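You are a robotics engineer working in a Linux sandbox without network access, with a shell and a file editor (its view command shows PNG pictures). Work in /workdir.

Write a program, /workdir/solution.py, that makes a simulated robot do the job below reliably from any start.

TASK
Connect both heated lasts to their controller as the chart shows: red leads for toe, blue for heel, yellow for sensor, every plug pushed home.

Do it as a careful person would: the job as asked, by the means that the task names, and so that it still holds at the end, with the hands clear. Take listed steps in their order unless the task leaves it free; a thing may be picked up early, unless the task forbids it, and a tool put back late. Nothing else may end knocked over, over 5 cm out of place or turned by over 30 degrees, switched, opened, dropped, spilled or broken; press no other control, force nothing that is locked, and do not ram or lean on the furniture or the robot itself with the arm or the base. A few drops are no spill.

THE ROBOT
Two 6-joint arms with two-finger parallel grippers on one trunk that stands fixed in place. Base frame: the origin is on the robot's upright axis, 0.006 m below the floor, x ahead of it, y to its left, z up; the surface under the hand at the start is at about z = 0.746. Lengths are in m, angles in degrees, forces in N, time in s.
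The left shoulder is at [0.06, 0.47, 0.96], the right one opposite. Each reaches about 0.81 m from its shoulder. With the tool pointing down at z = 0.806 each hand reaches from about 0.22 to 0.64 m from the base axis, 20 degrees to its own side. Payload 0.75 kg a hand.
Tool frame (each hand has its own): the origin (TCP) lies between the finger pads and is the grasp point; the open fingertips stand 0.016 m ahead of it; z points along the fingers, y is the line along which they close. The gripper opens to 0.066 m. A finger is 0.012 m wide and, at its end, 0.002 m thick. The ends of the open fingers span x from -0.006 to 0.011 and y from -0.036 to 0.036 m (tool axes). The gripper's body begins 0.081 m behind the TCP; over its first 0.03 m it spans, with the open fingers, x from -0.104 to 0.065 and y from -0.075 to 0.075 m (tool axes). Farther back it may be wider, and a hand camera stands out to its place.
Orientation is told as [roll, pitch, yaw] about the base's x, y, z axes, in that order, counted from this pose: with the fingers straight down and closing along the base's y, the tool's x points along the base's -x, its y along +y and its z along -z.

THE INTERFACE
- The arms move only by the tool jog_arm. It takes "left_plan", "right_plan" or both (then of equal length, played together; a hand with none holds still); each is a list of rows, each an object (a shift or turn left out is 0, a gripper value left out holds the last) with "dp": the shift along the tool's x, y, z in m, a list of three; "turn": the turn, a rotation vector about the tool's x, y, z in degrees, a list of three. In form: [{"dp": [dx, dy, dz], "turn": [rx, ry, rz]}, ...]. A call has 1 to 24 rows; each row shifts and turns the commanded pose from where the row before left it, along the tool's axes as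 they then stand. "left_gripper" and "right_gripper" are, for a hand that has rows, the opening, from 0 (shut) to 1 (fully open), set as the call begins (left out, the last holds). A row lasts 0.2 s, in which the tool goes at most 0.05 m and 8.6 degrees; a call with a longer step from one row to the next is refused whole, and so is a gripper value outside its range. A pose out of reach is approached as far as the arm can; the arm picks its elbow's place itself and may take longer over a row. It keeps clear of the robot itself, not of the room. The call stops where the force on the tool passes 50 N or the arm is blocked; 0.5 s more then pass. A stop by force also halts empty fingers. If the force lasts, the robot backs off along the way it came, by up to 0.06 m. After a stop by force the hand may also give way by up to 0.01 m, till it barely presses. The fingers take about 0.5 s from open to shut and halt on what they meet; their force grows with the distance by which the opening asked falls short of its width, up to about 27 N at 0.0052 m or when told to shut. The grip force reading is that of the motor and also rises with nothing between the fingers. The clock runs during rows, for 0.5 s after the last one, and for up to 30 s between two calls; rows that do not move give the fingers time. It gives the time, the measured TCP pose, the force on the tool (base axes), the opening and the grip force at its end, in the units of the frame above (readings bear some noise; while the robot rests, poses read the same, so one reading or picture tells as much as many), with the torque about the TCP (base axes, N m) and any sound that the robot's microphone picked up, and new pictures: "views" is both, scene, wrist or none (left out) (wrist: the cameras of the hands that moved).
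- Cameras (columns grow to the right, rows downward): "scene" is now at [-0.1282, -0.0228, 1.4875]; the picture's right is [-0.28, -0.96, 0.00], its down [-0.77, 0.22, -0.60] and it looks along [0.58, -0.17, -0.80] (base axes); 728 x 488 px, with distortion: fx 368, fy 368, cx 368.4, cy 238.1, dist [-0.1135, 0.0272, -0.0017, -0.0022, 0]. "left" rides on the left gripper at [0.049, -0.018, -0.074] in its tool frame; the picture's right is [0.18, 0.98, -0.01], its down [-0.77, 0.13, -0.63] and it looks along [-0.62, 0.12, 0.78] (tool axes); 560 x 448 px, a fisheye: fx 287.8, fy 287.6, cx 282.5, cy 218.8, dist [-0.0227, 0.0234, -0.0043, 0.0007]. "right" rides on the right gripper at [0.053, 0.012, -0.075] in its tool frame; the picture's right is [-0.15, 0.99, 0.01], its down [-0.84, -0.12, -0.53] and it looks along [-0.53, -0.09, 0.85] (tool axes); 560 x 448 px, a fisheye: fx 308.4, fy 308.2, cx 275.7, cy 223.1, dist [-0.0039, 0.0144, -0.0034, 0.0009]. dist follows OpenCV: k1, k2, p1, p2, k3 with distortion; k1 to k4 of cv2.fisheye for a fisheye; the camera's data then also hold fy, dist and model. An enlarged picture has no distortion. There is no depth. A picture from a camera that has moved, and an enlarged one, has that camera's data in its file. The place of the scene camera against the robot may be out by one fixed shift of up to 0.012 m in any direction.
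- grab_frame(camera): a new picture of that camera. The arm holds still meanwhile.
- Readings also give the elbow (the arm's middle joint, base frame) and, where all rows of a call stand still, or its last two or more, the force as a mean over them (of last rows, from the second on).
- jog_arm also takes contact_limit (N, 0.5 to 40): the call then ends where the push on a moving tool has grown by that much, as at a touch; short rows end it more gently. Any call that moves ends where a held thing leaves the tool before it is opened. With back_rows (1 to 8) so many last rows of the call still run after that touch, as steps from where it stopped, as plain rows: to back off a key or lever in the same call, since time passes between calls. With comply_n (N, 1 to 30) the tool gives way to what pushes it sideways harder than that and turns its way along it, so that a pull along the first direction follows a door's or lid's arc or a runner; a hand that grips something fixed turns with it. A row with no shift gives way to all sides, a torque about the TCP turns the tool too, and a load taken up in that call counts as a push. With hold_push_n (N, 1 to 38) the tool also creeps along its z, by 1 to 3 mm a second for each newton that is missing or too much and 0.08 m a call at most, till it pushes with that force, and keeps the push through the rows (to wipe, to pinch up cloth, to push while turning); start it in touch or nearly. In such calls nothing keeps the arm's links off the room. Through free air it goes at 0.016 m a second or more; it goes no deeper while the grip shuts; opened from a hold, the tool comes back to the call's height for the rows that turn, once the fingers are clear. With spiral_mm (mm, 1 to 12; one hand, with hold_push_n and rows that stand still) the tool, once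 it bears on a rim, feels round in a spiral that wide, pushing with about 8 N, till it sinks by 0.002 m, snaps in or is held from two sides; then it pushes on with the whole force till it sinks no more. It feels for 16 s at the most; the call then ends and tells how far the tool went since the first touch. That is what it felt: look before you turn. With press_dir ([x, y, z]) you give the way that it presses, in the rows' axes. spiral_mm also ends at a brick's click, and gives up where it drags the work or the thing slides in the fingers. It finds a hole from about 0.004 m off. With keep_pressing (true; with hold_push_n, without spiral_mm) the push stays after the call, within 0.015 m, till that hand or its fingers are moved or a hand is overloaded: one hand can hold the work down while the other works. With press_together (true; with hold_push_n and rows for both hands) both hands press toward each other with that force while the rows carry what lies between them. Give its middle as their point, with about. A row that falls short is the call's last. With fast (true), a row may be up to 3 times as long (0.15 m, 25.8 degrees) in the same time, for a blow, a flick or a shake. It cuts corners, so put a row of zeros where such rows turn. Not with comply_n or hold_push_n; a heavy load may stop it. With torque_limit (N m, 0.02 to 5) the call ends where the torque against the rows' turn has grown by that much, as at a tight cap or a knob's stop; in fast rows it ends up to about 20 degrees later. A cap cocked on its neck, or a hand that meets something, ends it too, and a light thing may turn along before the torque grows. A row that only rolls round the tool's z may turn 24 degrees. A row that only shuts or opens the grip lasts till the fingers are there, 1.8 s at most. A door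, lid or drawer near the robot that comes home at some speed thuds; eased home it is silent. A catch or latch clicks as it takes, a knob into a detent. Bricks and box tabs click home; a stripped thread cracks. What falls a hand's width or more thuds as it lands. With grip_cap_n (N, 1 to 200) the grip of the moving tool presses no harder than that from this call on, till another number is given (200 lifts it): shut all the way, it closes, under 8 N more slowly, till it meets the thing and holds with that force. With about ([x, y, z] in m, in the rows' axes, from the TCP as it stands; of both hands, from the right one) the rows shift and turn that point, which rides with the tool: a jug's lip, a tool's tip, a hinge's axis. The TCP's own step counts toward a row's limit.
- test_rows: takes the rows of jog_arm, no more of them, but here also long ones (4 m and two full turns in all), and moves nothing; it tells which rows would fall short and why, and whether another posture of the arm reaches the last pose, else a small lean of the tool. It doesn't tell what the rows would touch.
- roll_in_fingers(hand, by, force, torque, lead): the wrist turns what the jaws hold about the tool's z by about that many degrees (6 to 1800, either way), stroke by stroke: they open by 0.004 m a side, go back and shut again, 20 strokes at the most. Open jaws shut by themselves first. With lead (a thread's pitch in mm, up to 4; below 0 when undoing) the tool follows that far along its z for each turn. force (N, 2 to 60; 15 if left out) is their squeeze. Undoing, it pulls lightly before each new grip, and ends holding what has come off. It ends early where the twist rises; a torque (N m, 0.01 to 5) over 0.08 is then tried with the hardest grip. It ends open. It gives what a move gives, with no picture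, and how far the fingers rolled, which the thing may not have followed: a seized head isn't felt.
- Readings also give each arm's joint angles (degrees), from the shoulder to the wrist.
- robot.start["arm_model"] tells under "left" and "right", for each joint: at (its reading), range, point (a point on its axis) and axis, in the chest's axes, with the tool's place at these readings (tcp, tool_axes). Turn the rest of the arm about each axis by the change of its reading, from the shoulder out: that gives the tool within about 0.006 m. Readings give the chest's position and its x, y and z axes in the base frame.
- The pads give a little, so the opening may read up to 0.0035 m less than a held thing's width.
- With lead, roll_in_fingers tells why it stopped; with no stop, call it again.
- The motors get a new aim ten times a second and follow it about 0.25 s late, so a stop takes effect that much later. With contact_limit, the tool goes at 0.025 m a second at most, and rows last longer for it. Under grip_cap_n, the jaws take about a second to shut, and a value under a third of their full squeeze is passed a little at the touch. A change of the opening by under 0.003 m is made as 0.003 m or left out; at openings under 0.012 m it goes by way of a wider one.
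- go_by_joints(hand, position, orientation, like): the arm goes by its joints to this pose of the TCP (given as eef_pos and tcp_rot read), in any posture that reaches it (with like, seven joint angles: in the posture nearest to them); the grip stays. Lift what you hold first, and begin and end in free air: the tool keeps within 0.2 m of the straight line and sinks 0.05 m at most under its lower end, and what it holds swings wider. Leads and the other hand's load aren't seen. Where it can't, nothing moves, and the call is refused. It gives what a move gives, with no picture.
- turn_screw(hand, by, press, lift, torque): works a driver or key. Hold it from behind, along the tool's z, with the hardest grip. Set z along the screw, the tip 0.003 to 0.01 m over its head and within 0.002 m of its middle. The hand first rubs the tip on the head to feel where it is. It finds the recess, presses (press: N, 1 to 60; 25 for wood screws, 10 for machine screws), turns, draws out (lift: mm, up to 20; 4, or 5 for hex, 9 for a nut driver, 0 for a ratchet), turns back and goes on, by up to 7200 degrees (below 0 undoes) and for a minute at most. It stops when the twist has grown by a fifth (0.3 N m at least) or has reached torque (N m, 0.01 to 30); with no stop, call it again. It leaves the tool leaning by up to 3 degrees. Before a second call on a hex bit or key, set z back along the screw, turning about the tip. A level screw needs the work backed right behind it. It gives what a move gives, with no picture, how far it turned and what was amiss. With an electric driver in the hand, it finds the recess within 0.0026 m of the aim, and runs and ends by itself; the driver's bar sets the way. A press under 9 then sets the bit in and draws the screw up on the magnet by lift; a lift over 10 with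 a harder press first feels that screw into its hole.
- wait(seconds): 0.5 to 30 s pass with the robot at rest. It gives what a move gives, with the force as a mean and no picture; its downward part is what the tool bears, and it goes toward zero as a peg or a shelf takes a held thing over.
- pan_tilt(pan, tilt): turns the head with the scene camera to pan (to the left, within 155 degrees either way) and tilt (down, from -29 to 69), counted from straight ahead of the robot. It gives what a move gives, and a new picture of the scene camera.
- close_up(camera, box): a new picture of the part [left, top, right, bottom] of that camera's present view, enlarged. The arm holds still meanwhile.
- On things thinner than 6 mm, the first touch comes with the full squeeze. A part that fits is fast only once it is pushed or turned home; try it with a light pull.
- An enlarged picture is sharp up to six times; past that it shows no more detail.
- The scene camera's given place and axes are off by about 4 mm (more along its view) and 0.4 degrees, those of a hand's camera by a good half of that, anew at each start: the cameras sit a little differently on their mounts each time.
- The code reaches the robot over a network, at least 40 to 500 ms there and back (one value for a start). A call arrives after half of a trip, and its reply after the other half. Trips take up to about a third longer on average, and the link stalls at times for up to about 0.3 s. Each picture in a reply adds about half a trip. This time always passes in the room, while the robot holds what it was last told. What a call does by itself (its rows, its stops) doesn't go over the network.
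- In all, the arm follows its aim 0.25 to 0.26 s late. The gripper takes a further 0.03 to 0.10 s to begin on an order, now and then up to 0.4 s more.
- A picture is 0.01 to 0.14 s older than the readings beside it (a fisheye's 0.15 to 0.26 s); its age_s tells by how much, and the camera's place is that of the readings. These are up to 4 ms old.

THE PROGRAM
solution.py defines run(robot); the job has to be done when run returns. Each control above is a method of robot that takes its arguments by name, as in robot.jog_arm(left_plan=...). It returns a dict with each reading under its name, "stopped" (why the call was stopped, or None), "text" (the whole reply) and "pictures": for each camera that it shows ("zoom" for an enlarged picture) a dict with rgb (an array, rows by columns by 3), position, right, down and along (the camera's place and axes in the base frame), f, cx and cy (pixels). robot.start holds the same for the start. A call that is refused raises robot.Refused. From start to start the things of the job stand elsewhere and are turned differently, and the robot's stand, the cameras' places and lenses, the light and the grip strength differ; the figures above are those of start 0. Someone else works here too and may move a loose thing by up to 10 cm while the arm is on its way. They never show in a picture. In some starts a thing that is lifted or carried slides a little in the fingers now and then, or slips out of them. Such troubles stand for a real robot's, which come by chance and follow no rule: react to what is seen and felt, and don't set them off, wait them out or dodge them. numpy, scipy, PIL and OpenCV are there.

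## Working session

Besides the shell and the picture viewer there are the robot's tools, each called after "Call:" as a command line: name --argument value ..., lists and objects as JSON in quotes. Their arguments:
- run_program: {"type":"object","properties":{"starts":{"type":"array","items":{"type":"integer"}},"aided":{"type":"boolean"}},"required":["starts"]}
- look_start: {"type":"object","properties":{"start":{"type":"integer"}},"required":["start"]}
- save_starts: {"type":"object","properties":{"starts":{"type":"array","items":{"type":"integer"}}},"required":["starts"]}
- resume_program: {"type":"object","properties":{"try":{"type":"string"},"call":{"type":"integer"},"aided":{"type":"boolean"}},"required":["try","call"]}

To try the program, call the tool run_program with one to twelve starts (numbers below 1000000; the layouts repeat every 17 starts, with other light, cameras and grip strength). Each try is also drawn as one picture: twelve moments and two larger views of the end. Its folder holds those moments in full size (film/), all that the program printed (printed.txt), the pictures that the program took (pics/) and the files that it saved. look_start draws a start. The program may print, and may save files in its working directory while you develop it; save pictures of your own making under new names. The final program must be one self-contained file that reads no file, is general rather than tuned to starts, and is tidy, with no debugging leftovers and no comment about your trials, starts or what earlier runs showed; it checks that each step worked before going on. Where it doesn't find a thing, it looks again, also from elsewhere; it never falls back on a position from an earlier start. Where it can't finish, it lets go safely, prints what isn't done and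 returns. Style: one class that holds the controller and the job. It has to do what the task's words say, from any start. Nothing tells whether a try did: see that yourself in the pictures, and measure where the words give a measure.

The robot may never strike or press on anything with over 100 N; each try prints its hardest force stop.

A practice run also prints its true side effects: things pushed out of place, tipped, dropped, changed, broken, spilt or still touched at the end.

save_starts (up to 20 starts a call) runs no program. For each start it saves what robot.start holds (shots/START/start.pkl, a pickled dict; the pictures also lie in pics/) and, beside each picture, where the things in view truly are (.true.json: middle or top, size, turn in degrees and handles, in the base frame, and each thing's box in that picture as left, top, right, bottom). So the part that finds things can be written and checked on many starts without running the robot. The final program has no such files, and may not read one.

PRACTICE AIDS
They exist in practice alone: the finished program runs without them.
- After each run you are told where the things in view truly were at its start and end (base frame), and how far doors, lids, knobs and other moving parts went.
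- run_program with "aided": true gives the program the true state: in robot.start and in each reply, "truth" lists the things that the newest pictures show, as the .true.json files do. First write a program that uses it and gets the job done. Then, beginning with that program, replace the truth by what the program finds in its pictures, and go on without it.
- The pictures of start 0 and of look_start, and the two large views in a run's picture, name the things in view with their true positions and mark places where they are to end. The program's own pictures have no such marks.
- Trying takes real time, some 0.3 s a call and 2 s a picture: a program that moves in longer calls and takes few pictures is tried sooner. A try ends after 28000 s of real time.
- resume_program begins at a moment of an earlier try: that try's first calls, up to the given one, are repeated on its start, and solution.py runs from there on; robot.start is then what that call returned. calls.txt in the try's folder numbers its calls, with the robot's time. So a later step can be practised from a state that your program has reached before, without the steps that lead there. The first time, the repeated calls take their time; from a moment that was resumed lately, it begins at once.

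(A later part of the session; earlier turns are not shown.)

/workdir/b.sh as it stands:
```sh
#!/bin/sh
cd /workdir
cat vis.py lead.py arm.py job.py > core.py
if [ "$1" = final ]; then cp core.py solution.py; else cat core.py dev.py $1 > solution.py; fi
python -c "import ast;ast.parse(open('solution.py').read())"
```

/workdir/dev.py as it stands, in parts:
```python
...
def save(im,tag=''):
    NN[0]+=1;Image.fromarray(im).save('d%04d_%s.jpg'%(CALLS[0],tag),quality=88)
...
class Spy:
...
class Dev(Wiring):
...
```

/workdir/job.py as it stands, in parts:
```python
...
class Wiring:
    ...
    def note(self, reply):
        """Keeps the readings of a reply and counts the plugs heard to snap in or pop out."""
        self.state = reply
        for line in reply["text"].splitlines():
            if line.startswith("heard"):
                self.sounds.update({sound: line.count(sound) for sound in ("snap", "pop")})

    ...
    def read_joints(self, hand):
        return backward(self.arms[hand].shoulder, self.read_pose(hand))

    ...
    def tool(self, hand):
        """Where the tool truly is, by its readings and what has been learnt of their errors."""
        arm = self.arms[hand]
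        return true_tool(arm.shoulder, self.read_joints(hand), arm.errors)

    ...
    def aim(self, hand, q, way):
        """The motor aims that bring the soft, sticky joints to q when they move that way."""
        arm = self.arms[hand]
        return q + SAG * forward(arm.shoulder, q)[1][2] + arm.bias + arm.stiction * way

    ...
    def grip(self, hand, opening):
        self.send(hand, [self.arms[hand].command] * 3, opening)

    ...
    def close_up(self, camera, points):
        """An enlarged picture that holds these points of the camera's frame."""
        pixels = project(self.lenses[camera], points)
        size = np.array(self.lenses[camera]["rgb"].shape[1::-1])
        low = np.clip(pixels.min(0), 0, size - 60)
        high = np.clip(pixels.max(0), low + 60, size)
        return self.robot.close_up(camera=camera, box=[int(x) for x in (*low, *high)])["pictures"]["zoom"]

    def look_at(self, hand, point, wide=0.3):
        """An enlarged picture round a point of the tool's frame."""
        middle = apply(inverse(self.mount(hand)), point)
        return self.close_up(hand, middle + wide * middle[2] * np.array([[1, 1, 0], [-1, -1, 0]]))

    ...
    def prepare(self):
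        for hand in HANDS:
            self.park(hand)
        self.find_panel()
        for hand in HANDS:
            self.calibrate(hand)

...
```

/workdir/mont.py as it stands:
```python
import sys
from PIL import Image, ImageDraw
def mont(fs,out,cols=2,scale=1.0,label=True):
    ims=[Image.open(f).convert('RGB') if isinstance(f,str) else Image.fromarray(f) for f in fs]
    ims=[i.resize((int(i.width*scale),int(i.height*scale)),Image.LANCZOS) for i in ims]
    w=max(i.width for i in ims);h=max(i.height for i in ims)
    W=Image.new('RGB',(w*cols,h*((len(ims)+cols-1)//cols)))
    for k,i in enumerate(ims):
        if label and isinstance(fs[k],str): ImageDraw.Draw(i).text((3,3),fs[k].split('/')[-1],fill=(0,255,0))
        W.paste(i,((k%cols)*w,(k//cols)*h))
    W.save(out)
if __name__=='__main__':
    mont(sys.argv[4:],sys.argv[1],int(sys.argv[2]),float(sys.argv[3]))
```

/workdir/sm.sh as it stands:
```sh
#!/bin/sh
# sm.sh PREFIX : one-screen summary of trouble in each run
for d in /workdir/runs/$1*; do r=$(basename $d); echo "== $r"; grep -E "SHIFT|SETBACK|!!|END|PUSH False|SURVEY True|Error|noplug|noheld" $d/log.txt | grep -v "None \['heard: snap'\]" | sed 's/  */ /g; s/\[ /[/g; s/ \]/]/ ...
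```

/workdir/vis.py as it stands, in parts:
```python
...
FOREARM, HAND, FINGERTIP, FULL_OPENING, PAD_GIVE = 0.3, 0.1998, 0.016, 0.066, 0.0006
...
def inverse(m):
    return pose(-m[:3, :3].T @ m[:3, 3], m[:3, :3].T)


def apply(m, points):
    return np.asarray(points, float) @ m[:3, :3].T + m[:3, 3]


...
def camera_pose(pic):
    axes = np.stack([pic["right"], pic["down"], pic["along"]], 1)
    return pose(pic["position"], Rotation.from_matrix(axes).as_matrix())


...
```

Call:
run_program --starts '[292,293,294,295,296,299,301,303,304,309,311,313]'

```text
start 292: the program ran to its end; ended at 852 s after 451 calls; force stops 0; side effects: none; picture: runs/043_start292/film.png
truly, at the start (base frame, m): red lead middle [0.357, 0.098, 0.749]; red plug middle [0.403, 0.252, 0.752], turned -176.0 degrees; red plug middle [0.331, -0.068, 0.752], turned 4.0 degrees; blue lead middle [0.215, 0.143, 0.748]; blue plug middle [0.206, 0.314, 0.752], turned -93.0 degrees; blue plug middle [0.257, -0.023, 0.752], turned -114.0 degrees; yellow lead middle [0.382, 0.17, 0.749]; yellow plug middle [0.3, 0.322, 0.752], turned -153.0 degrees; yellow plug middle [0.395, 0.002, 0.752], turned -28.0 degrees; red lead middle [0.476, -0.361, 0.748]; red plug middle [0.48, -0.192, 0.752], turned -111.0 degrees; red plug middle [0.533, -0.518, 0.752], turned -94.0 degrees; blue lead middle [0.402, -0.253, 0.748]; blue plug middle [0.434, -0.099, 0.752], turned -90.0 degrees; blue plug middle [0.467, -0.405, 0.752], turned -80.0 degrees; yellow lead middle [0.383, -0.348, 0.748]
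truly, at the end (base frame, m): red lead middle [0.36, 0.145, 0.77]; red plug middle [0.421, 0.254, 0.787], turned 55.0 degrees; red plug middle [0.45, 0.06, 0.787], turned -173.0 degrees; blue lead middle [0.362, 0.103, 0.772]; blue plug middle [0.427, 0.209, 0.786], turned 18.0 degrees; blue plug middle [0.456, 0.015, 0.787], turned -149.0 degrees; yellow lead middle [0.372, 0.061, 0.769]; yellow plug middle [0.436, 0.165, 0.787], turned 72.0 degrees; yellow plug middle [0.464, -0.03, 0.787], turned 111.0 degrees; red lead middle [0.405, -0.176, 0.769]; red plug middle [0.469, -0.074, 0.787], turned 6.0 degrees; red plug middle [0.497, -0.269, 0.786], turned 180.0 degrees; blue lead middle [0.413, -0.225, 0.765]; blue plug middle [0.476, -0.119, 0.786], turned 9.0 degrees; blue plug middle [0.503, -0.314, 0.787], turned -85.0 degrees; yellow lead middle [0.42, -0.268, 0.767]
All twelve plugs are home.

start 293: the program ran to its end; ended at 1025 s after 496 calls; force stops 0; side effects: none; picture: runs/043_start293/film.png
truly, at the start (base frame, m): red lead middle [0.36, 0.077, 0.734]; red plug middle [0.458, 0.202, 0.738], turned -104.0 degrees; red plug middle [0.371, -0.083, 0.738], turned -137.0 degrees; blue lead middle [0.481, 0.102, 0.734]; blue plug middle [0.547, 0.263, 0.738], turned -119.0 degrees; blue plug middle [0.437, -0.066, 0.738], turned -107.0 degrees; yellow lead middle [0.577, 0.01, 0.734]; yellow plug middle [0.578, 0.175, 0.738], turned -63.0 degrees; yellow plug middle [0.515, -0.155, 0.738], turned -69.0 degrees; red lead middle [0.407, -0.395, 0.734]; red plug middle [0.518, -0.291, 0.738], turned -130.0 degrees; red plug middle [0.401, -0.557, 0.738], turned -107.0 degrees; blue lead middle [0.356, -0.357, 0.736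]; blue plug middle [0.486, -0.25, 0.738], turned -172.0 degrees; blue plug middle [0.296, -0.512, 0.738], turned 138.0 degrees; yellow lead middle [0.353, -0.409, 0.734]
truly, at the end (base frame, m): red lead middle [0.526, 0.035, 0.764]; red plug middle [0.627, 0.111, 0.776], turned -35.0 degrees; red plug middle [0.59, -0.075, 0.776], turned -103.0 degrees; blue lead middle [0.518, -0.014, 0.762]; blue plug middle [0.618, 0.064, 0.775], turned -19.0 degrees; blue plug middle [0.582, -0.122, 0.776], turned -173.0 degrees; yellow lead middle [0.51, -0.065, 0.761]; yellow plug middle [0.611, 0.017, 0.776], turned 79.0 degrees; yellow plug middle [0.575, -0.17, 0.776], turned -142.0 degrees; red lead middle [0.465, -0.294, 0.757]; red plug middle [0.563, -0.217, 0.775], turned -9.0 degrees; red plug middle [0.527, -0.403, 0.776], turned -112.0 degrees; blue lead middle [0.455, -0.341, 0.759]; blue plug middle [0.554, -0.263, 0.776], turned 35.0 degrees; blue plug middle [0.517, -0.45, 0.775], turned 143.0 degrees; yellow lead middle [0.446, -0.386, 0.76]
All twelve plugs are home.

start 294: the program ran to its end; ended at 967 s after 454 calls; force stops 0; side effects: none; picture: runs/043_start294/film.png
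truly, at the start (base frame, m): red lead middle [0.439, 0.081, 0.74]; red plug middle [0.467, 0.251, 0.742], turned -165.0 degrees; red plug middle [0.442, -0.091, 0.742], turned -2.0 degrees; blue lead middle [0.397, 0.212, 0.74]; blue plug middle [0.259, 0.301, 0.742], turned -77.0 degrees; blue plug middle [0.481, 0.065, 0.742], turned -73.0 degrees; yellow lead middle [0.506, 0.077, 0.738]; yellow plug middle [0.494, 0.252, 0.742], turned -15.0 degrees; yellow plug middle [0.522, -0.09, 0.742], turned -144.0 degrees; red lead middle [0.538, -0.294, 0.738]; red plug middle [0.521, -0.121, 0.742], turned -67.0 degrees; red plug middle [0.571, -0.465, 0.742], turned -155.0 degrees; blue lead middle [0.407, -0.223, 0.738]; blue plug middle [0.341, -0.063, 0.742], turned -30.0 degrees; blue plug middle [0.5, -0.367, 0.742], turned -59.0 degrees; yellow lead middle [0.49, -0.294, 0.739]
truly, at the end (base frame, m): red lead middle [0.435, 0.115, 0.756]; red plug middle [0.495, 0.226, 0.777], turned -40.0 degrees; red plug middle [0.528, 0.033, 0.777], turned 165.0 degrees; blue lead middle [0.447, 0.065, 0.756]; blue plug middle [0.503, 0.181, 0.777], turned -66.0 degrees; blue plug middle [0.535, -0.012, 0.777], turned 100.0 degrees; yellow lead middle [0.453, 0.036, 0.761]; yellow plug middle [0.512, 0.137, 0.777], turned 14.0 degrees; yellow plug middle [0.544, -0.057, 0.777], turned -160.0 degrees; red lead middle [0.487, -0.212, 0.758]; red plug middle [0.55, -0.102, 0.777], turned -79.0 degrees; red plug middle [0.581, -0.295, 0.777], turned -84.0 degrees; blue lead middle [0.493, -0.255, 0.763]; blue plug middle [0.557, -0.146, 0.777], turned 21.0 degrees; blue plug middle [0.588, -0.34, 0.777], turned -83.0 degrees; yellow lead middle [0.504, -0.295, 0.757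]
All twelve plugs are home.

start 295: the program ran to its end; ended at 1222 s after 525 calls; force stops 1, the hardest at 50 N; side effects: none; picture: runs/043_start295/film.png
truly, at the start (base frame, m): red lead middle [0.428, 0.153, 0.743]; red plug middle [0.378, 0.313, 0.744], turned -59.0 degrees; red plug middle [0.375, 0.03, 0.745], turned -157.0 degrees; blue lead middle [0.426, 0.152, 0.741]; blue plug middle [0.464, 0.318, 0.744], turned -75.0 degrees; blue plug middle [0.403, -0.02, 0.745], turned -100.0 degrees; yellow lead middle [0.5, 0.093, 0.741]; yellow plug middle [0.447, 0.253, 0.744], turned 144.0 degrees; yellow plug middle [0.465, -0.064, 0.744], turned -149.0 degrees; red lead middle [0.346, -0.238, 0.741]; red plug middle [0.412, -0.084, 0.744], turned -90.0 degrees; red plug middle [0.385, -0.377, 0.744], turned -83.0 degrees; blue lead middle [0.449, -0.331, 0.741]; blue plug middle [0.438, -0.164, 0.745], turned -74.0 degrees; blue plug middle [0.421, -0.502, 0.744], turned -159.0 degrees; yellow lead middle [0.316, -0.357, 0.741]
truly, at the end (base frame, m): red lead middle [0.462, 0.14, 0.767]; red plug middle [0.553, 0.21, 0.78], turned -69.0 degrees; red plug middle [0.519, 0.019, 0.78], turned 139.0 degrees; blue lead middle [0.452, 0.075, 0.755]; blue plug middle [0.545, 0.164, 0.78], turned -18.0 degrees; blue plug middle [0.51, -0.027, 0.78], turned 164.0 degrees; yellow lead middle [0.457, 0.053, 0.761]; yellow plug middle [0.539, 0.119, 0.781], turned 153.0 degrees; yellow plug middle [0.504, -0.072, 0.78], turned 80.0 degrees; red lead middle [0.398, -0.201, 0.76]; red plug middle [0.494, -0.117, 0.78], turned -20.0 degrees; red plug middle [0.457, -0.308, 0.78], turned 149.0 degrees; blue lead middle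 [0.39, -0.25, 0.76]; blue plug middle [0.485, -0.163, 0.78], turned -17.0 degrees; blue plug middle [0.45, -0.354, 0.78], turned -139.0 degrees; yellow lead middle [0.384, -0.288, 0.762]
All twelve plugs are home.

start 296: the program ran to its end; ended at 1192 s after 570 calls; force stops 0; side effects: none; picture: runs/043_start296/film.png
truly, at the start (base frame, m): red lead middle [0.229, 0.24, 0.742]; red plug middle [0.246, 0.409, 0.746], turned -55.0 degrees; red plug middle [0.19, 0.073, 0.746], turned -137.0 degrees; blue lead middle [0.415, 0.37, 0.743]; blue plug middle [0.405, 0.529, 0.746], turned -7.0 degrees; blue plug middle [0.38, 0.205, 0.746], turned -113.0 degrees; yellow lead middle [0.397, 0.232, 0.742]; yellow plug middle [0.358, 0.402, 0.746], turned -19.0 degrees; yellow plug middle [0.397, 0.057, 0.746], turned -109.0 degrees; red lead middle [0.372, -0.067, 0.743]; red plug middle [0.331, 0.1, 0.746], turned -91.0 degrees; red plug middle [0.412, -0.229, 0.746], turned -99.0 degrees; blue lead middle [0.308, -0.072, 0.742]; blue plug middle [0.265, 0.097, 0.746], turned -57.0 degrees; blue plug middle [0.354, -0.24, 0.746], turned -94.0 degrees; yellow lead middle [0.297, -0.185, 0.742]
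truly, at the end (base frame, m): red lead middle [0.357, 0.284, 0.764]; red plug middle [0.43, 0.385, 0.78], turned 39.0 degrees; red plug middle [0.439, 0.187, 0.781], turned -98.0 degrees; blue lead middle [0.362, 0.237, 0.763]; blue plug middle [0.432, 0.34, 0.78], turned 25.0 degrees; blue plug middle [0.441, 0.142, 0.781], turned -8.0 degrees; yellow lead middle [0.359, 0.194, 0.765]; yellow plug middle [0.435, 0.296, 0.781], turned 136.0 degrees; yellow plug middle [0.445, 0.098, 0.781], turned 121.0 degrees; red lead middle [0.371, -0.05, 0.763]; red plug middle [0.445, 0.053, 0.781], turned -31.0 degrees; red plug middle [0.453, -0.145, 0.781], turned 96.0 degrees; blue lead middle [0.371, -0.094, 0.767]; blue plug middle [0.447, 0.009, 0.78], turned -3.0 degrees; blue plug middle [0.455, -0.189, 0.781], turned 105.0 degrees; yellow lead middle [0.372, -0.138, 0.769]
All twelve plugs are home.

start 299: the program ran to its end; ended at 907 s after 458 calls; force stops 0; side effects: none; picture: runs/043_start299/film.png
truly, at the start (base frame, m): red lead middle [0.31, 0.189, 0.748]; red plug middle [0.249, 0.352, 0.752], turned -34.0 degrees; red plug middle [0.39, 0.033, 0.752], turned -96.0 degrees; blue lead middle [0.33, 0.297, 0.748]; blue plug middle [0.327, 0.47, 0.752], turned -88.0 degrees; blue plug middle [0.363, 0.126, 0.752], turned -90.0 degrees; yellow lead middle [0.425, 0.306, 0.749]; yellow plug middle [0.372, 0.467, 0.752], turned 80.0 degrees; yellow plug middle [0.49, 0.143, 0.752], turned -117.0 degrees; red lead middle [0.496, -0.216, 0.75]; red plug middle [0.521, -0.045, 0.752], turned 32.0 degrees; red plug middle [0.515, -0.388, 0.752], turned -78.0 degrees; blue lead middle [0.496, -0.207, 0.749]; blue plug middle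 [0.484, -0.038, 0.752], turned -81.0 degrees; blue plug middle [0.556, -0.354, 0.752], turned -26.0 degrees; yellow lead middle [0.319, -0.243, 0.748]
truly, at the end (base frame, m): red lead middle [0.412, 0.231, 0.775]; red plug middle [0.483, 0.336, 0.788], turned 29.0 degrees; red plug middle [0.507, 0.147, 0.789], turned 150.0 degrees; blue lead middle [0.419, 0.186, 0.774]; blue plug middle [0.489, 0.289, 0.789], turned 23.0 degrees; blue plug middle [0.513, 0.099, 0.789], turned -48.0 degrees; yellow lead middle [0.427, 0.144, 0.773]; yellow plug middle [0.496, 0.242, 0.789], turned 44.0 degrees; yellow plug middle [0.521, 0.053, 0.789], turned 125.0 degrees; red lead middle [0.462, -0.099, 0.772]; red plug middle [0.546, -0.185, 0.789], turned 97.0 degrees; red plug middle [0.524, 0.005, 0.789], turned -79.0 degrees; blue lead middle [0.463, -0.145, 0.765]; blue plug middle [0.53, -0.042, 0.789], turned 14.0 degrees; blue plug middle [0.552, -0.231, 0.789], turned 134.0 degrees; yellow lead middle [0.465, -0.197, 0.777]
All twelve plugs are home.

start 301: the program ran to its end; ended at 1179 s after 518 calls; force stops 2, the hardest at 50 N; side effects: none; picture: runs/043_start301/film.png
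truly, at the start (base frame, m): red lead middle [0.304, 0.15, 0.73]; red plug middle [0.388, 0.291, 0.738], turned -133.0 degrees; red plug middle [0.295, -0.012, 0.738], turned 77.0 degrees; blue lead middle [0.498, 0.134, 0.736]; blue plug middle [0.603, 0.271, 0.738], turned -174.0 degrees; blue plug middle [0.421, -0.02, 0.738], turned 28.0 degrees; yellow lead middle [0.518, 0.183, 0.734]; yellow plug middle [0.559, 0.352, 0.738], turned -140.0 degrees; yellow plug middle [0.501, 0.011, 0.738], turned -87.0 degrees; red lead middle [0.364, -0.293, 0.734]; red plug middle [0.423, -0.129, 0.738], turned -92.0 degrees; red plug middle [0.298, -0.451, 0.738], turned -132.0 degrees; blue lead middle [0.333, -0.216, 0.734]; blue plug middle [0.401, -0.056, 0.738], turned -58.0 degrees; blue plug middle [0.282, -0.383, 0.738], turned -132.0 degrees; yellow lead middle [0.441, -0.337, 0.734]
truly, at the end (base frame, m): red lead middle [0.502, 0.138, 0.761]; red plug middle [0.602, 0.206, 0.774], turned -25.0 degrees; red plug middle [0.554, 0.018, 0.774], turned 157.0 degrees; blue lead middle [0.488, 0.087, 0.759]; blue plug middle [0.591, 0.162, 0.774], turned -20.0 degrees; blue plug middle [0.543, -0.026, 0.774], turned 84.0 degrees; yellow lead middle [0.476, 0.041, 0.757]; yellow plug middle [0.581, 0.116, 0.774], turned -71.0 degrees; yellow plug middle [0.533, -0.072, 0.774], turned 77.0 degrees; red lead middle [0.42, -0.202, 0.757]; red plug middle [0.52, -0.116, 0.774], turned -34.0 degrees; red plug middle [0.47, -0.303, 0.774], turned 51.0 degrees; blue lead middle [0.405, -0.234, 0.762]; blue plug middle [0.508, -0.161, 0.774], turned -1.0 degrees; blue plug middle [0.459, -0.349, 0.775], turned 26.0 degrees; yellow lead middle [0.395, -0.281, 0.753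]
All twelve plugs are home.

start 303: the program ran to its end; ended at 954 s after 450 calls; force stops 0; side effects: none; picture: runs/043_start303/film.png
truly, at the start (base frame, m): red lead middle [0.353, 0.197, 0.737]; red plug middle [0.404, 0.364, 0.741], turned -96.0 degrees; red plug middle [0.313, 0.027, 0.741], turned -132.0 degrees; blue lead middle [0.478, 0.159, 0.739]; blue plug middle [0.526, 0.315, 0.742], turned -129.0 degrees; blue plug middle [0.513, -0.006, 0.741], turned -105.0 degrees; yellow lead middle [0.468, 0.296, 0.737]; yellow plug middle [0.43, 0.466, 0.741], turned -26.0 degrees; yellow plug middle [0.514, 0.13, 0.741], turned -130.0 degrees; red lead middle [0.353, -0.193, 0.741]; red plug middle [0.302, -0.033, 0.741], turned -71.0 degrees; red plug middle [0.309, -0.344, 0.741], turned -138.0 degrees; blue lead middle [0.488, -0.246, 0.737]; blue plug middle [0.452, -0.081, 0.741], turned -55.0 degrees; blue plug middle [0.485, -0.419, 0.741], turned -110.0 degrees; yellow lead middle [0.361, -0.245, 0.737]
truly, at the end (base frame, m): red lead middle [0.457, 0.212, 0.765]; red plug middle [0.536, 0.311, 0.776], turned 30.0 degrees; red plug middle [0.541, 0.116, 0.776], turned 163.0 degrees; blue lead middle [0.459, 0.167, 0.761]; blue plug middle [0.538, 0.266, 0.776], turned 40.0 degrees; blue plug middle [0.541, 0.07, 0.776], turned 142.0 degrees; yellow lead middle [0.458, 0.122, 0.762]; yellow plug middle [0.54, 0.22, 0.776], turned 56.0 degrees; yellow plug middle [0.543, 0.025, 0.776], turned 176.0 degrees; red lead middle [0.462, -0.119, 0.765]; red plug middle [0.543, -0.021, 0.777], turned -69.0 degrees; red plug middle [0.544, -0.216, 0.776], turned 161.0 degrees; blue lead middle [0.464, -0.164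, 0.76]; blue plug middle [0.543, -0.066, 0.776], turned 28.0 degrees; blue plug middle [0.544, -0.262, 0.776], turned 166.0 degrees; yellow lead middle [0.464, -0.209, 0.762]
All twelve plugs are home.

start 304: the program ran to its end; ended at 845 s after 410 calls; force stops 0; side effects: none; picture: runs/043_start304/film.png
truly, at the start (base frame, m): red lead middle [0.223, 0.031, 0.752]; red plug middle [0.212, 0.187, 0.757], turned 47.0 degrees; red plug middle [0.322, -0.096, 0.757], turned -33.0 degrees; blue lead middle [0.449, 0.165, 0.753]; blue plug middle [0.357, 0.307, 0.757], turned -38.0 degrees; blue plug middle [0.468, -0.001, 0.757], turned -92.0 degrees; yellow lead middle [0.412, -0.008, 0.753]; yellow plug middle [0.408, 0.168, 0.757], turned -24.0 degrees; yellow plug middle [0.476, -0.16, 0.757], turned -79.0 degrees; red lead middle [0.413, -0.303, 0.753]; red plug middle [0.357, -0.138, 0.757], turned -84.0 degrees; red plug middle [0.475, -0.463, 0.757], turned -67.0 degrees; blue lead middle [0.528, -0.356, 0.753]; blue plug middle [0.45, -0.204, 0.757], turned -41.0 degrees; blue plug middle [0.563, -0.527, 0.757], turned -94.0 degrees; yellow lead middle [0.358, -0.379, 0.753]
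truly, at the end (base frame, m): red lead middle [0.393, 0.081, 0.783]; red plug middle [0.45, 0.193, 0.794], turned 29.0 degrees; red plug middle [0.499, 0.009, 0.794], turned -121.0 degrees; blue lead middle [0.406, 0.032, 0.781]; blue plug middle [0.462, 0.146, 0.794], turned 27.0 degrees; blue plug middle [0.511, -0.037, 0.794], turned -96.0 degrees; yellow lead middle [0.418, -0.01, 0.78]; yellow plug middle [0.477, 0.101, 0.794], turned 19.0 degrees; yellow plug middle [0.525, -0.083, 0.794], turned -134.0 degrees; red lead middle [0.48, -0.241, 0.777]; red plug middle [0.535, -0.13, 0.794], turned 42.0 degrees; red plug middle [0.583, -0.314, 0.794], turned -76.0 degrees; blue lead middle [0.493, -0.289, 0.774]; blue plug middle [0.547, -0.176, 0.794], turned 45.0 degrees; blue plug middle [0.596, -0.36, 0.794], turned 105.0 degrees; yellow lead middle [0.503, -0.335, 0.778]
All twelve plugs are home.

start 309: the program ran to its end; ended at 1106 s after 466 calls; force stops 0; side effects: none; picture: runs/043_start309/film.png
truly, at the start (base frame, m): red lead middle [0.356, 0.099, 0.749]; red plug middle [0.402, 0.252, 0.752], turned -177.0 degrees; red plug middle [0.332, -0.065, 0.752], turned 4.0 degrees; blue lead middle [0.211, 0.142, 0.748]; blue plug middle [0.205, 0.312, 0.752], turned -96.0 degrees; blue plug middle [0.256, -0.022, 0.752], turned -114.0 degrees; yellow lead middle [0.385, 0.174, 0.749]; yellow plug middle [0.299, 0.323, 0.752], turned -130.0 degrees; yellow plug middle [0.39, 0.013, 0.752], turned -44.0 degrees; red lead middle [0.475, -0.359, 0.748]; red plug middle [0.48, -0.19, 0.752], turned -113.0 degrees; red plug middle [0.532, -0.515, 0.752], turned -58.0 degrees; blue lead middle [0.4, -0.252, 0.748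]; blue plug middle [0.435, -0.099, 0.752], turned -91.0 degrees; blue plug middle [0.466, -0.403, 0.752], turned -96.0 degrees; yellow lead middle [0.383, -0.348, 0.748]
truly, at the end (base frame, m): red lead middle [0.36, 0.145, 0.771]; red plug middle [0.421, 0.254, 0.787], turned 62.0 degrees; red plug middle [0.45, 0.06, 0.787], turned -173.0 degrees; blue lead middle [0.362, 0.102, 0.774]; blue plug middle [0.427, 0.209, 0.787], turned 90.0 degrees; blue plug middle [0.456, 0.015, 0.787], turned -109.0 degrees; yellow lead middle [0.373, 0.066, 0.769]; yellow plug middle [0.436, 0.165, 0.787], turned -57.0 degrees; yellow plug middle [0.465, -0.029, 0.787], turned -82.0 degrees; red lead middle [0.405, -0.18, 0.768]; red plug middle [0.469, -0.075, 0.787], turned -80.0 degrees; red plug middle [0.497, -0.269, 0.787], turned -129.0 degrees; blue lead middle [0.412, -0.225, 0.769]; blue plug middle [0.476, -0.119, 0.787], turned -3.0 degrees; blue plug middle [0.504, -0.314, 0.787], turned -82.0 degrees; yellow lead middle [0.419, -0.268, 0.768]
All twelve plugs are home.

start 311: the program ran to its end; ended at 1058 s after 516 calls; force stops 0; side effects: none; picture: runs/043_start311/film.png
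truly, at the start (base frame, m): red lead middle [0.438, 0.082, 0.74]; red plug middle [0.465, 0.252, 0.742], turned -164.0 degrees; red plug middle [0.443, -0.09, 0.742], turned -2.0 degrees; blue lead middle [0.396, 0.213, 0.74]; blue plug middle [0.258, 0.302, 0.742], turned -53.0 degrees; blue plug middle [0.481, 0.066, 0.742], turned -72.0 degrees; yellow lead middle [0.506, 0.079, 0.738]; yellow plug middle [0.494, 0.254, 0.742], turned -16.0 degrees; yellow plug middle [0.522, -0.087, 0.742], turned -146.0 degrees; red lead middle [0.536, -0.294, 0.738]; red plug middle [0.513, -0.122, 0.742], turned -69.0 degrees; red plug middle [0.571, -0.465, 0.742], turned -103.0 degrees; blue lead middle [0.395, -0.219, 0.738]; blue plug middle [0.339, -0.056, 0.742], turned -11.0 degrees; blue plug middle [0.491, -0.357, 0.742], turned -46.0 degrees; yellow lead middle [0.498, -0.294, 0.74]
truly, at the end (base frame, m): red lead middle [0.433, 0.116, 0.759]; red plug middle [0.495, 0.226, 0.777], turned 179.0 degrees; red plug middle [0.528, 0.033, 0.777], turned 156.0 degrees; blue lead middle [0.44, 0.069, 0.759]; blue plug middle [0.503, 0.181, 0.777], turned -69.0 degrees; blue plug middle [0.535, -0.012, 0.777], turned 102.0 degrees; yellow lead middle [0.449, 0.033, 0.763]; yellow plug middle [0.512, 0.137, 0.777], turned -54.0 degrees; yellow plug middle [0.545, -0.056, 0.777], turned 162.0 degrees; red lead middle [0.49, -0.219, 0.761]; red plug middle [0.55, -0.102, 0.777], turned -80.0 degrees; red plug middle [0.581, -0.295, 0.777], turned 119.0 degrees; blue lead middle [0.493, -0.254, 0.763]; blue plug middle [0.557, -0.146, 0.777], turned -11.0 degrees; blue plug middle [0.589, -0.34, 0.777], turned -81.0 degrees; yellow lead middle [0.502, -0.298, 0.761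]
All twelve plugs are home.

start 313: the program ran to its end; ended at 1051 s after 492 calls; force stops 0; side effects: none; picture: runs/043_start313/film.png
truly, at the start (base frame, m): red lead middle [0.228, 0.239, 0.742]; red plug middle [0.247, 0.408, 0.746], turned -88.0 degrees; red plug middle [0.19, 0.071, 0.746], turned -142.0 degrees; blue lead middle [0.415, 0.373, 0.743]; blue plug middle [0.404, 0.531, 0.746], turned -17.0 degrees; blue plug middle [0.382, 0.207, 0.746], turned -111.0 degrees; yellow lead middle [0.396, 0.233, 0.742]; yellow plug middle [0.356, 0.403, 0.746], turned -14.0 degrees; yellow plug middle [0.396, 0.058, 0.746], turned -111.0 degrees; red lead middle [0.373, -0.068, 0.743]; red plug middle [0.331, 0.099, 0.746], turned -109.0 degrees; red plug middle [0.413, -0.23, 0.746], turned -98.0 degrees; blue lead middle [0.308, -0.072, 0.742]; blue plug middle [0.265, 0.097, 0.746], turned -58.0 degrees; blue plug middle [0.354, -0.24, 0.746], turned -93.0 degrees; yellow lead middle [0.295, -0.186, 0.742]
truly, at the end (base frame, m): red lead middle [0.357, 0.281, 0.765]; red plug middle [0.431, 0.384, 0.781], turned -59.0 degrees; red plug middle [0.44, 0.186, 0.78], turned -147.0 degrees; blue lead middle [0.362, 0.232, 0.762]; blue plug middle [0.433, 0.34, 0.781], turned 50.0 degrees; blue plug middle [0.441, 0.142, 0.78], turned 118.0 degrees; yellow lead middle [0.364, 0.204, 0.765]; yellow plug middle [0.436, 0.296, 0.781], turned -13.0 degrees; yellow plug middle [0.446, 0.098, 0.781], turned -87.0 degrees; red lead middle [0.37, -0.051, 0.763]; red plug middle [0.445, 0.053, 0.78], turned 25.0 degrees; red plug middle [0.453, -0.145, 0.781], turned 95.0 degrees; blue lead middle [0.371, -0.094, 0.767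]; blue plug middle [0.447, 0.009, 0.781], turned -2.0 degrees; blue plug middle [0.455, -0.189, 0.781], turned 150.0 degrees; yellow lead middle [0.372, -0.138, 0.769]
All twelve plugs are home.
```

```bash
cd /workdir && cp core.py v/core_v26.py && ./sm.sh 043 110 | grep -v "SHIFT-shift" | grep -v "SURVEY True"
```

```text
== 043_start292
 187 PUSH False [-0.2 1 -0] 6:[-0.1 1 -0.1] end [-0.3 1.1 -0.1]
 264 STEP left yellow 5 cost 7.1 at [-83.2 70 -32.3] [-57.8] grasp [-15 0 -0] z9 SHIFT-drag [-160 110 -32.3] [
 451 END 12 missing [] steps 15 t=972
== 043_start293
 187 STEP right yellow 2 cost 5.6 at [-134.1 200.8 -34.3] [79.2] grasp [-30 0 -0] z9 SHIFT-drag [-125 80.8 -34
 204 STEP right yellow 2 cost 5.4 at [-134.3 167.7 -34.3] [81.7] grasp [-15 0 -0] z9 SHIFT-drag [-125 87.7 -34
 221 STEP right yellow 2 cost 5.3 at [-136.4 183.2 -34.3] [101.1] grasp [-30 0 -0] z9 SHIFT-drag [-125 103.2 -
 496 END 12 missing [] steps 20 t=1092
== 043_start294
 196 STEP left yellow 2 cost 6.1 at [-96 158.9 -32.5] [58.1] grasp [-0] z8 SHIFT-drag [-160 118.9 -32.5] [54.4
 454 END 12 missing [] steps 17 t=1104
== 043_start295
 310 !! jog_arm stopped in row 4 (left hand): the force on the tool passed its limit at 50 N 
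 311 PUSH False [0 -0.9 -0.9] 6:[5.1 -0.7 -1.4] 11:[5.9 -0.8 -1.7] 15:[6 -0.6 -1.6] end [6 -0.6 -1.6]
 319 STEP left yellow 5 cost 0.7 at [-21.3 23 0] [-20 0 -0] grasp [-30 0 -0] z11 SHIFT-press 
 364 STEP left red 3 cost 4.5 at [-138.5 205.2 -33.1] [-85.2] grasp [-15 0 -0] z9 SHIFT-drag [-125 285.2 -33.1
 393 !! SHED 20
 525 END 12 missing [] steps 19 t=1323
== 043_start296
 158 STEP left red 6 cost 3.5 at [-135.1 4.9 -31.8] [83] grasp [-15 0 -0] z9 SHIFT-drag [-125 -35.1 -31.8] [90
 507 STEP left red 3 cost 4.5 at [-193.2 149.7 -31.8] [-128.8] grasp [-30 0 -0] z9 SHIFT-drag [-160 229.7 -31.
 570 END 12 missing [] steps 22 t=1230
== 043_start299
 131 SETBACK the fingers did not close on the plug's sides
 139 STEP right red 6 cost 5.6 at [-86.2 -201.7 -34.1] [74.6] grasp [-15 0 -0] z9 SHIFT-drag [-160 -281.7 -34.
 211 STEP right red 6 cost 8.8 at [-14.2 -214.6 0] [0] grasp [-40 0 -0] z10 SHIFT-lift [-188 -239.7 320.9] [62
 220 !! jog_arm None ['heard: pop']
 238 PUSH False [0.3 1.5 -0.8] 6:[2.2 1.4 -1.1] 11:[4 2.8 -0.6] 15:[10.1 1.9 3.2] 19:[16.8 1.4 3.7] end [16.8 
 246 STEP right red 6 cost 0.9 at [-15.4 -23.7 0] [10 -0 -0] grasp [-35 0 -0] z11 SHIFT-press 
 458 END 12 missing [] steps 16 t=1002
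== 043_start301
 116 STEP left blue 1 cost 4.4 at [-82.9 266.1 -33.1] [53.4] grasp [-15 0 -0] z9 SHIFT-drag [-200 146.1 -33.1]
 177 STEP left yellow 5 cost 3.6 at [-115.9 55.8 -33.1] [-49.8] grasp [-15 0 -0] z9 SHIFT-drag [-160 95.8 -33.
 215 !! jog_arm stopped in row 4 (left hand): the force on the tool passed its limit at 50 N 
 217 !! jog_arm stopped in row 4 (left hand): the force on the tool passed its limit at 50 N 
 218 PUSH False [0.7 -1.6 -0.9] 6:[1.5 -1.8 -1.4] 11:[1.8 -2.3 -2.6] 15:[7.3 -0.7 -2.1] 19:[7.4 -1.2 -1.8] 16:
 226 STEP left yellow 5 cost 0.8 at [-21.5 23 0] [-20 0 -0] grasp [-35 0 -0] z11 SHIFT-press 
 275 STEP right red 6 cost 8.3 at [-161.8 -133.9 -33.1] [93.2] grasp [-15 0 -0] z9 SHIFT-drag [-90 -213.9 -33.
 304 !! SHED 20
 329 PUSH False [0 -0.6 -2.3] 6:[0.1 -0.9 -2.5] end [-0.1 -1.2 -2.5]
 518 END 12 missing [] steps 18 t=1211
== 043_start303
 248 PUSH False [-0.7 -4.3 0.8] 6:[-0.7 -4.9 0.1] end [-0.8 -5.9 0.9]
 259 PUSH False [0.6 -0.8 -0.1] 6:[0.9 -0.7 -0.3] end [0.7 -0.9 -0.2]
 450 END 12 missing [] steps 15 t=979
== 043_start304
 410 END 12 missing [] steps 14 t=889
== 043_start309
 108 PUSH False [0.8 -0.3 -1.9] 6:[0.8 -0.5 -2] end [0.5 0.4 -1.8]
 269 PUSH False [0.7 -0.2 -0.1] 6:[0.8 -0.4 -0.1] end [5.1 -0.1 0.7]
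 276 STEP left yellow 2 cost 0.7 at [-22 218.5 0] [0] grasp [-40 0 -0] z11 SHIFT-press 
 466 END 12 missing [] steps 17 t=1140
== 043_start311
 145 STEP left yellow 2 cost 5.9 at [-91.1 160.7 -32.5] [57.6] grasp [-15 0 -0] z9 SHIFT-drag [-160 120.7 -32.
 378 SETBACK the fingers did not close on the plug's sides
 387 STEP left yellow 2 cost 10.9 at [-102.5 175.2 -32.5] [83.8] grasp [15 0 -0] z9 SHIFT-drag [-160 95.2 -32.
 400 !! SHED 4
 406 STEP left yellow 2 cost 4.7 at [-148.6 167.1 -32.5] [53.8] grasp [-15 0 -0] z9 SHIFT-drag [-200 127.1 -32
 441 PUSH False [-0.5 -0.5 0.5] 6:[-0.4 -0.2 0.5] end [1.9 0.4 0.9]
 516 END 12 missing [] steps 20 t=1211
== 043_start313
 417 STEP left red 3 cost 4.4 at [-220.8 89.6 -31.8] [-136] grasp [-15 0 -0] z9 SHIFT-drag [-125 249.6 -31.8] 
 492 END 12 missing [] steps 18 t=1091
```

View /workdir/runs/043_start301/film.png

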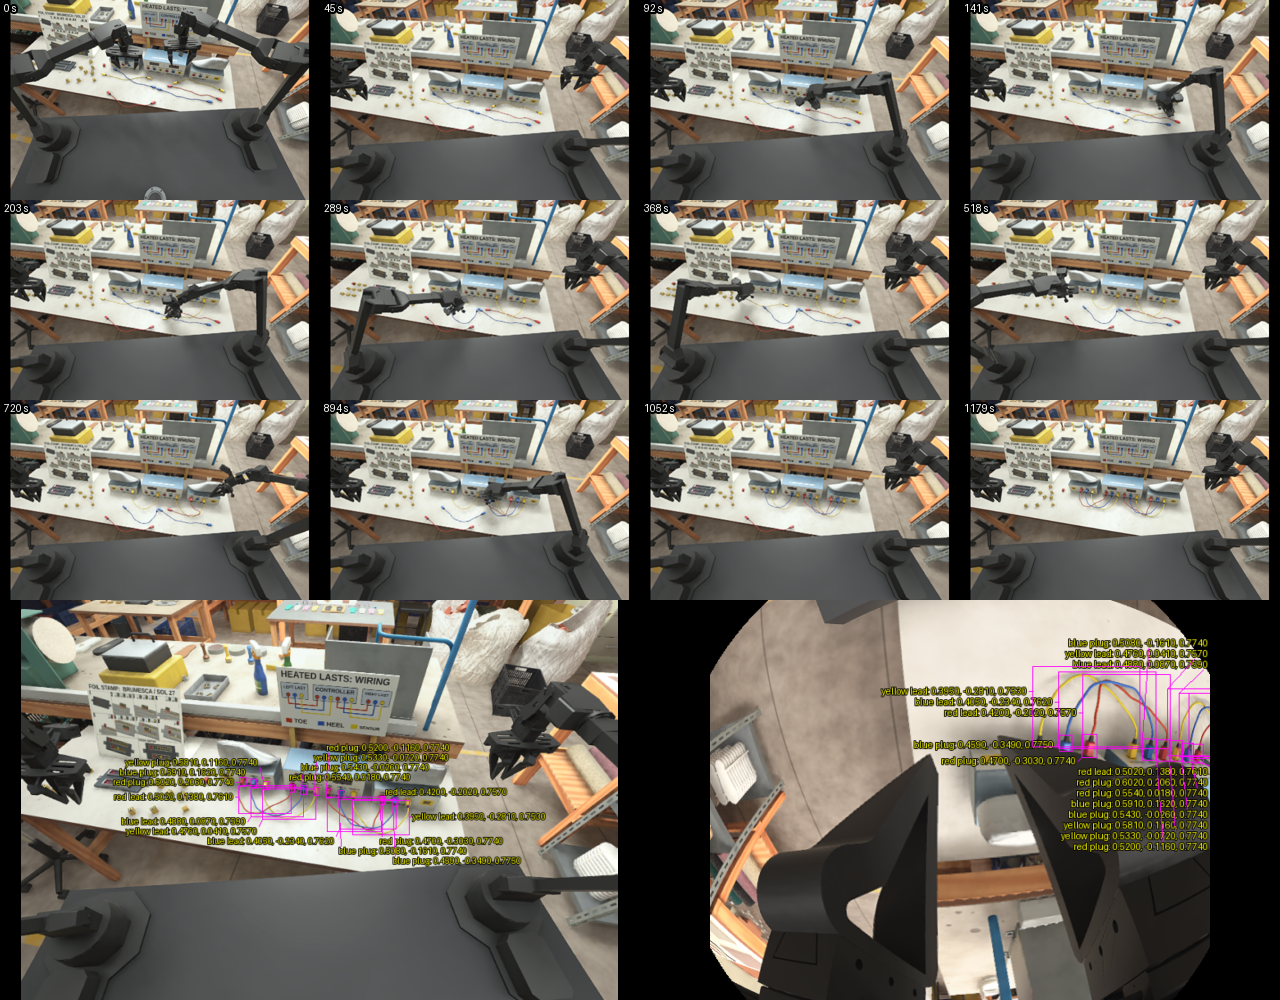

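```bash
cd /workdir && awk '$1>=364 && $1<=402' runs/043_start295/log.txt | cut -c1-170; echo; awk '$1>=275 && $1<=312' runs/043_start301/log.txt | cut -c1-170; echo; awk '$1>=387 && $1<=406' runs/043_start311/log.txt | cut -c1-170; cat tops.py
```

```text
 364 SURVEY False home [0, 1, 2, 4, 5, 6, 8, 9, 11]  ['r##', 'r#o', 'b##', 'boo', 'y##', 'y##'] t=898
 364 STEP left red 3 cost 4.5 at [-138.5  205.2  -33.1] [  0.    0.  -85.2] grasp [-15.   0.  -0.] z9 SHIFT-drag [-125.   285.2  -33.1] [  -0.    -0.  -101.5]
 365    mv [-5.2  3.7 -3.6] [-3.  3.  2.]
 366   cable [ 2.  -0.2  0. ]
 367    mv [-1.1  0.5  0.6] [-8.  8.  8.]
 368   grip 0.0027 33.0
 369    mv [ 0.2 -1.8 -0.5] [ 1. -1. -6.]
 370    mv [-2.8  1.5 -3.6] [-1.  0.  3.]
 371    mv [-2.8  1.  -1. ] [-0.  0.  4.]
 373    mv [-0.8 -2.2 -0.4] [-0. -1. -6.]
 374   grip 0.003 33.2
 376   grip 0.0027 32.8
 378   grip 0.0027 32.6
 380   grip 0.0027 33.2
 382   grip 0.0027 33.0
 384   grip 0.0027 33.1
 386   grip 0.0027 32.9
 388   grip 0.0027 33.6
 390   grip 0.0027 33.0
 392   grip 0.0027 32.7
 393   !! SHED 20
 394    mv [-0.2 -0.3  3.1] [ 1. -1. -5.]
 398 SURVEY True home [0, 1, 2, 4, 5, 6, 8, 9, 11]  ['r##', 'r#o', 'b##', 'boo', 'y##', 'y##'] t=994
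 398 STEP left red 3 cost 0.2 at [-162.4  129.9  -33.1] [  -0.    -0.  -107.5] grasp [-35.   0.  -0.] z11 
 400    mv [ 0.1 -0.1 -0.7] [-8.  7.  3.]
 401   plug [0.9] [-1.5  1.2 -2.3] [-1.3  0.8 -2.6]
 402    mv [-1.1 -0.5 -0.9] [-6.  4.  4.]

 275 SURVEY False home [2, 5, 8, 9, 11]  ['roo', 'ro#', 'boo', 'boo', 'y##', 'y##'] t=654
 275 STEP right red 6 cost 8.3 at [-161.8 -133.9  -33.1] [ 0.   0.  93.2] grasp [-15.   0.  -0.] z9 SHIFT-drag [ -90.  -213.9  -33.1] [ 0.   0.  90.7]
 276    mv [-4.7 -2.8 -4.1] [-2. -2.  4.]
 277   cable [ 2.5 -0.5  0. ]
 278    mv [-1.9  1.1  1.8] [-5. -5. 13.]
 279   grip 0.0033 27.3
 280    mv [-0.5  1.4  0.3] [-0.  0. -6.]
 281    mv [-4.1  1.7 -1.9] [0. 1. 4.]
 282    mv [-1.5  1.6 -1.4] [-4. -0.  4.]
 284    mv [-0.1  2.1  0.6] [-1.  0. -7.]
 285   grip 0.0026 27.2
 287   grip 0.0026 26.9
 289   grip 0.0026 27.1
 291   grip 0.0031 27.0
 293   grip 0.0033 27.2
 295   grip 0.0033 26.3
 297   grip 0.0033 27.3
 299   grip 0.0033 27.2
 301   grip 0.0033 26.8
 303   grip 0.0033 26.7
 304   !! SHED 20
 305    mv [-0.6  2.2  0.9] [ 1.  1. -4.]
 309 SURVEY True home [2, 5, 8, 9, 11]  ['roo', 'r#o', 'boo', 'boo', 'y##', 'y##'] t=761
 309 STEP right red 6 cost 1.0 at [-106.3  -73.5  -33.1] [ 0.   0.  75.9] grasp [-44.   0.  -0.] z10 
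 311    mv [-1.4 -1.8 -3.4] [-5. -4.  6.]
 312   plug [0.9] [-0.1 -5.1 -1.3] [-0.1  0.7 -3. ]

 387 SURVEY False home [0, 1, 3, 4, 5, 6, 8, 9, 11]  ['r##', 'r##', 'b##', 'boo', 'y##', 'y#?'] t=925
 387 STEP left yellow 2 cost 10.9 at [-102.5  175.2  -32.5] [ 0.   0.  83.8] grasp [15.  0. -0.] z9 SHIFT-drag [-160.    95.2  -32.5] [ 0.   0.  65.2]
 388    mv [ 0.5  0.9 -0.7] [-9.  8.  2.]
 389   cable [-5.  -0.7  6. ]
 390    mv [ 2.6 -0.2  2.5] [-3.  2.  6.]
 391   grip 0.0032 25.0
 392    mv [-0.1  0.1 -2.1] [ 7. -6. -6.]
 393    mv [-0.2  0.3 -0.1] [-2.  0.  3.]
 394    mv [-1.3 -0.5  0.3] [-3.  3.  4.]
 396    mv [-0.5  0.4 -1.8] [ 10. -13.  -4.]
 397   grip 0.0032 25.2
 399   grip 0.0 18.5
 400   !! SHED 4
 402    mv [-1.2 -0.5  1.6] [ 0. -2. -4.]
 406 SURVEY True home [0, 1, 3, 4, 5, 6, 8, 9, 11]  ['r##', 'r##', 'b##', 'boo', 'y##', 'yo#'] t=981
 406 STEP left yellow 2 cost 4.7 at [-148.6  167.1  -32.5] [ 0.   0.  53.8] grasp [-15.   0.  -0.] z9 SHIFT-drag [-200.   127.1  -32.5] [ 0.   0.  42.8]
import sys,glob
from PIL import Image,ImageDraw
run,box,cols=sys.argv[1],eval(sys.argv[2]),int(sys.argv[3]);cs=sys.argv[4:]
w,h=box[2]-box[0],box[3]-box[1]
im=Image.new('RGB',(w*cols,h*((len(cs)-1)//cols+1)))
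for i,c in enumerate(cs):
    a=Image.open('runs/%s/d%04d_top.jpg'%(run,int(c))).crop(box);ImageDraw.Draw(a).text((2,2),c,fill='lime');im.paste(a,(w*(i%cols),h*(i//cols)))
im.save('v/m.png')
```

```bash
cd /workdir && cat res.py; ls runs/043_start301/s0*.pkl runs/043_start295/s0*.pkl | tr '\n' ' ' | sed 's#runs/043_start##g'; echo; sed -n '280,286p' runs/043_start301/calls.txt | cut -c1-120; sed -n '369,375p' runs/043_start295/calls.txt | cut -c1-120
cat > res.py <<'EOF'

RUN,CALL,H='043_start301',272,'right'
RESUME=(RUN,CALL)
def run(robot):
    s=Dev(Spy(robot));s.prepare();h=H;a=s.arms[h]
    def shot(tag):
        save(s.look_at(h,[0,0,0.005],.45)['rgb'],tag)
        c=apply(inverse(camera_pose(s.lenses['scene'])),s.tool(h)[:3,3])
        save(s.close_up('scene',c+[[.13,.1,0],[-.13,-.1,0]])['rgb'],tag+'s')
    s.note(s.robot.wait(seconds=.5))
    a.command=s.aim(h,s.read_joints(h),0)
    shot('a');s.grip(h,0);shot('b');s.grip(h,FULL_OPENING);shot('c');s.grip(h,0)
EOF
./b.sh res.py
```

```text
RESUME=('041_start286',360);STEPS=[2]
295/s0038.pkl 295/s0055.pkl 295/s0081.pkl 295/s0099.pkl 295/s0118.pkl 295/s0145.pkl 295/s0173.pkl 295/s0202.pkl 295/s0229.pkl 295/s0257.pkl 295/s0285.pkl 295/s0316.pkl 295/s0334.pkl 295/s0361.pkl 295/s0395.pkl 295/s0425.pkl 295/s0454.pkl 295/s0475.pkl 295/s0493.pkl 295/s0522.pkl 301/s0034.pkl 301/s0051.pkl 301/s0084.pkl 301/s0113.pkl 301/s0129.pkl 301/s0148.pkl 301/s0174.pkl 301/s0191.pkl 301/s0223.pkl 301/s0241.pkl 301/s0272.pkl 301/s0306.pkl 301/s0347.pkl 301/s0377.pkl 301/s0404.pkl 301/s0432.pkl 301/s0459.pkl 301/s0485.pkl 301/s0515.pkl 
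280 653.9 s jog_arm
281 657.9 s jog_arm
282 660.6 s jog_arm
283 662.6 s jog_arm
284 665.9 s jog_arm
285 668.2 s jog_arm
286 670.2 s jog_arm
369 852.5 s jog_arm
370 856.2 s jog_arm
371 858.9 s jog_arm
372 860.9 s jog_arm
373 864.3 s jog_arm
374 866.2 s jog_arm
375 868.1 s jog_arm
```

Call:
resume_program --try "043_start301" --call 284

```text
start 301: the program ran to its end; ended at 678 s after 10 calls; force stops 2, the hardest at 50 N; side effects: none; picture: runs/044_start301/film.png
truly, at the start (base frame, m): red lead middle [0.304, 0.15, 0.73]; red plug middle [0.388, 0.291, 0.738], turned -133.0 degrees; red plug middle [0.295, -0.012, 0.738], turned 77.0 degrees; blue lead middle [0.498, 0.134, 0.736]; blue plug middle [0.603, 0.271, 0.738], turned -174.0 degrees; blue plug middle [0.421, -0.02, 0.738], turned 28.0 degrees; yellow lead middle [0.518, 0.183, 0.734]; yellow plug middle [0.559, 0.352, 0.738], turned -140.0 degrees; yellow plug middle [0.501, 0.011, 0.738], turned -87.0 degrees; red lead middle [0.364, -0.293, 0.734]; red plug middle [0.423, -0.129, 0.738], turned -92.0 degrees; red plug middle [0.298, -0.451, 0.738], turned -132.0 degrees; blue lead middle [0.333, -0.216, 0.734]; blue plug middle [0.401, -0.056, 0.738], turned -58.0 degrees; blue plug middle [0.282, -0.383, 0.738], turned -132.0 degrees; yellow lead middle [0.441, -0.337, 0.734]
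truly, at the end (base frame, m): red lead middle [0.304, 0.15, 0.73]; red plug middle [0.388, 0.291, 0.738], turned -133.0 degrees; red plug middle [0.295, -0.012, 0.738], turned 77.0 degrees; blue lead middle [0.373, 0.058, 0.734]; blue plug middle [0.467, 0.178, 0.738], turned -43.0 degrees; blue plug middle [0.425, -0.057, 0.738], turned 20.0 degrees; yellow lead middle [0.476, 0.041, 0.759]; yellow plug middle [0.581, 0.116, 0.774], turned -73.0 degrees; yellow plug middle [0.533, -0.072, 0.774], turned 80.0 degrees; red lead middle [0.384, -0.274, 0.749]; red plug middle [0.412, -0.141, 0.738], turned 154.0 degrees; red plug middle [0.47, -0.304, 0.775], turned 10.0 degrees; blue lead middle [0.331, -0.222, 0.734]; blue plug middle [0.425, -0.081, 0.738], turned 159.0 degrees; blue plug middle [0.281, -0.387, 0.738], turned -116.0 degrees; yellow lead middle [0.395, -0.282, 0.753]
```

```bash
cd /workdir && cat runs/044_start301/log.txt; python mont.py v/m.png 2 0.7 runs/044_start301/d0*.jpg
```

```text
 276   grip 0.0026 26.4
 282   grip 0.0 21.0
```

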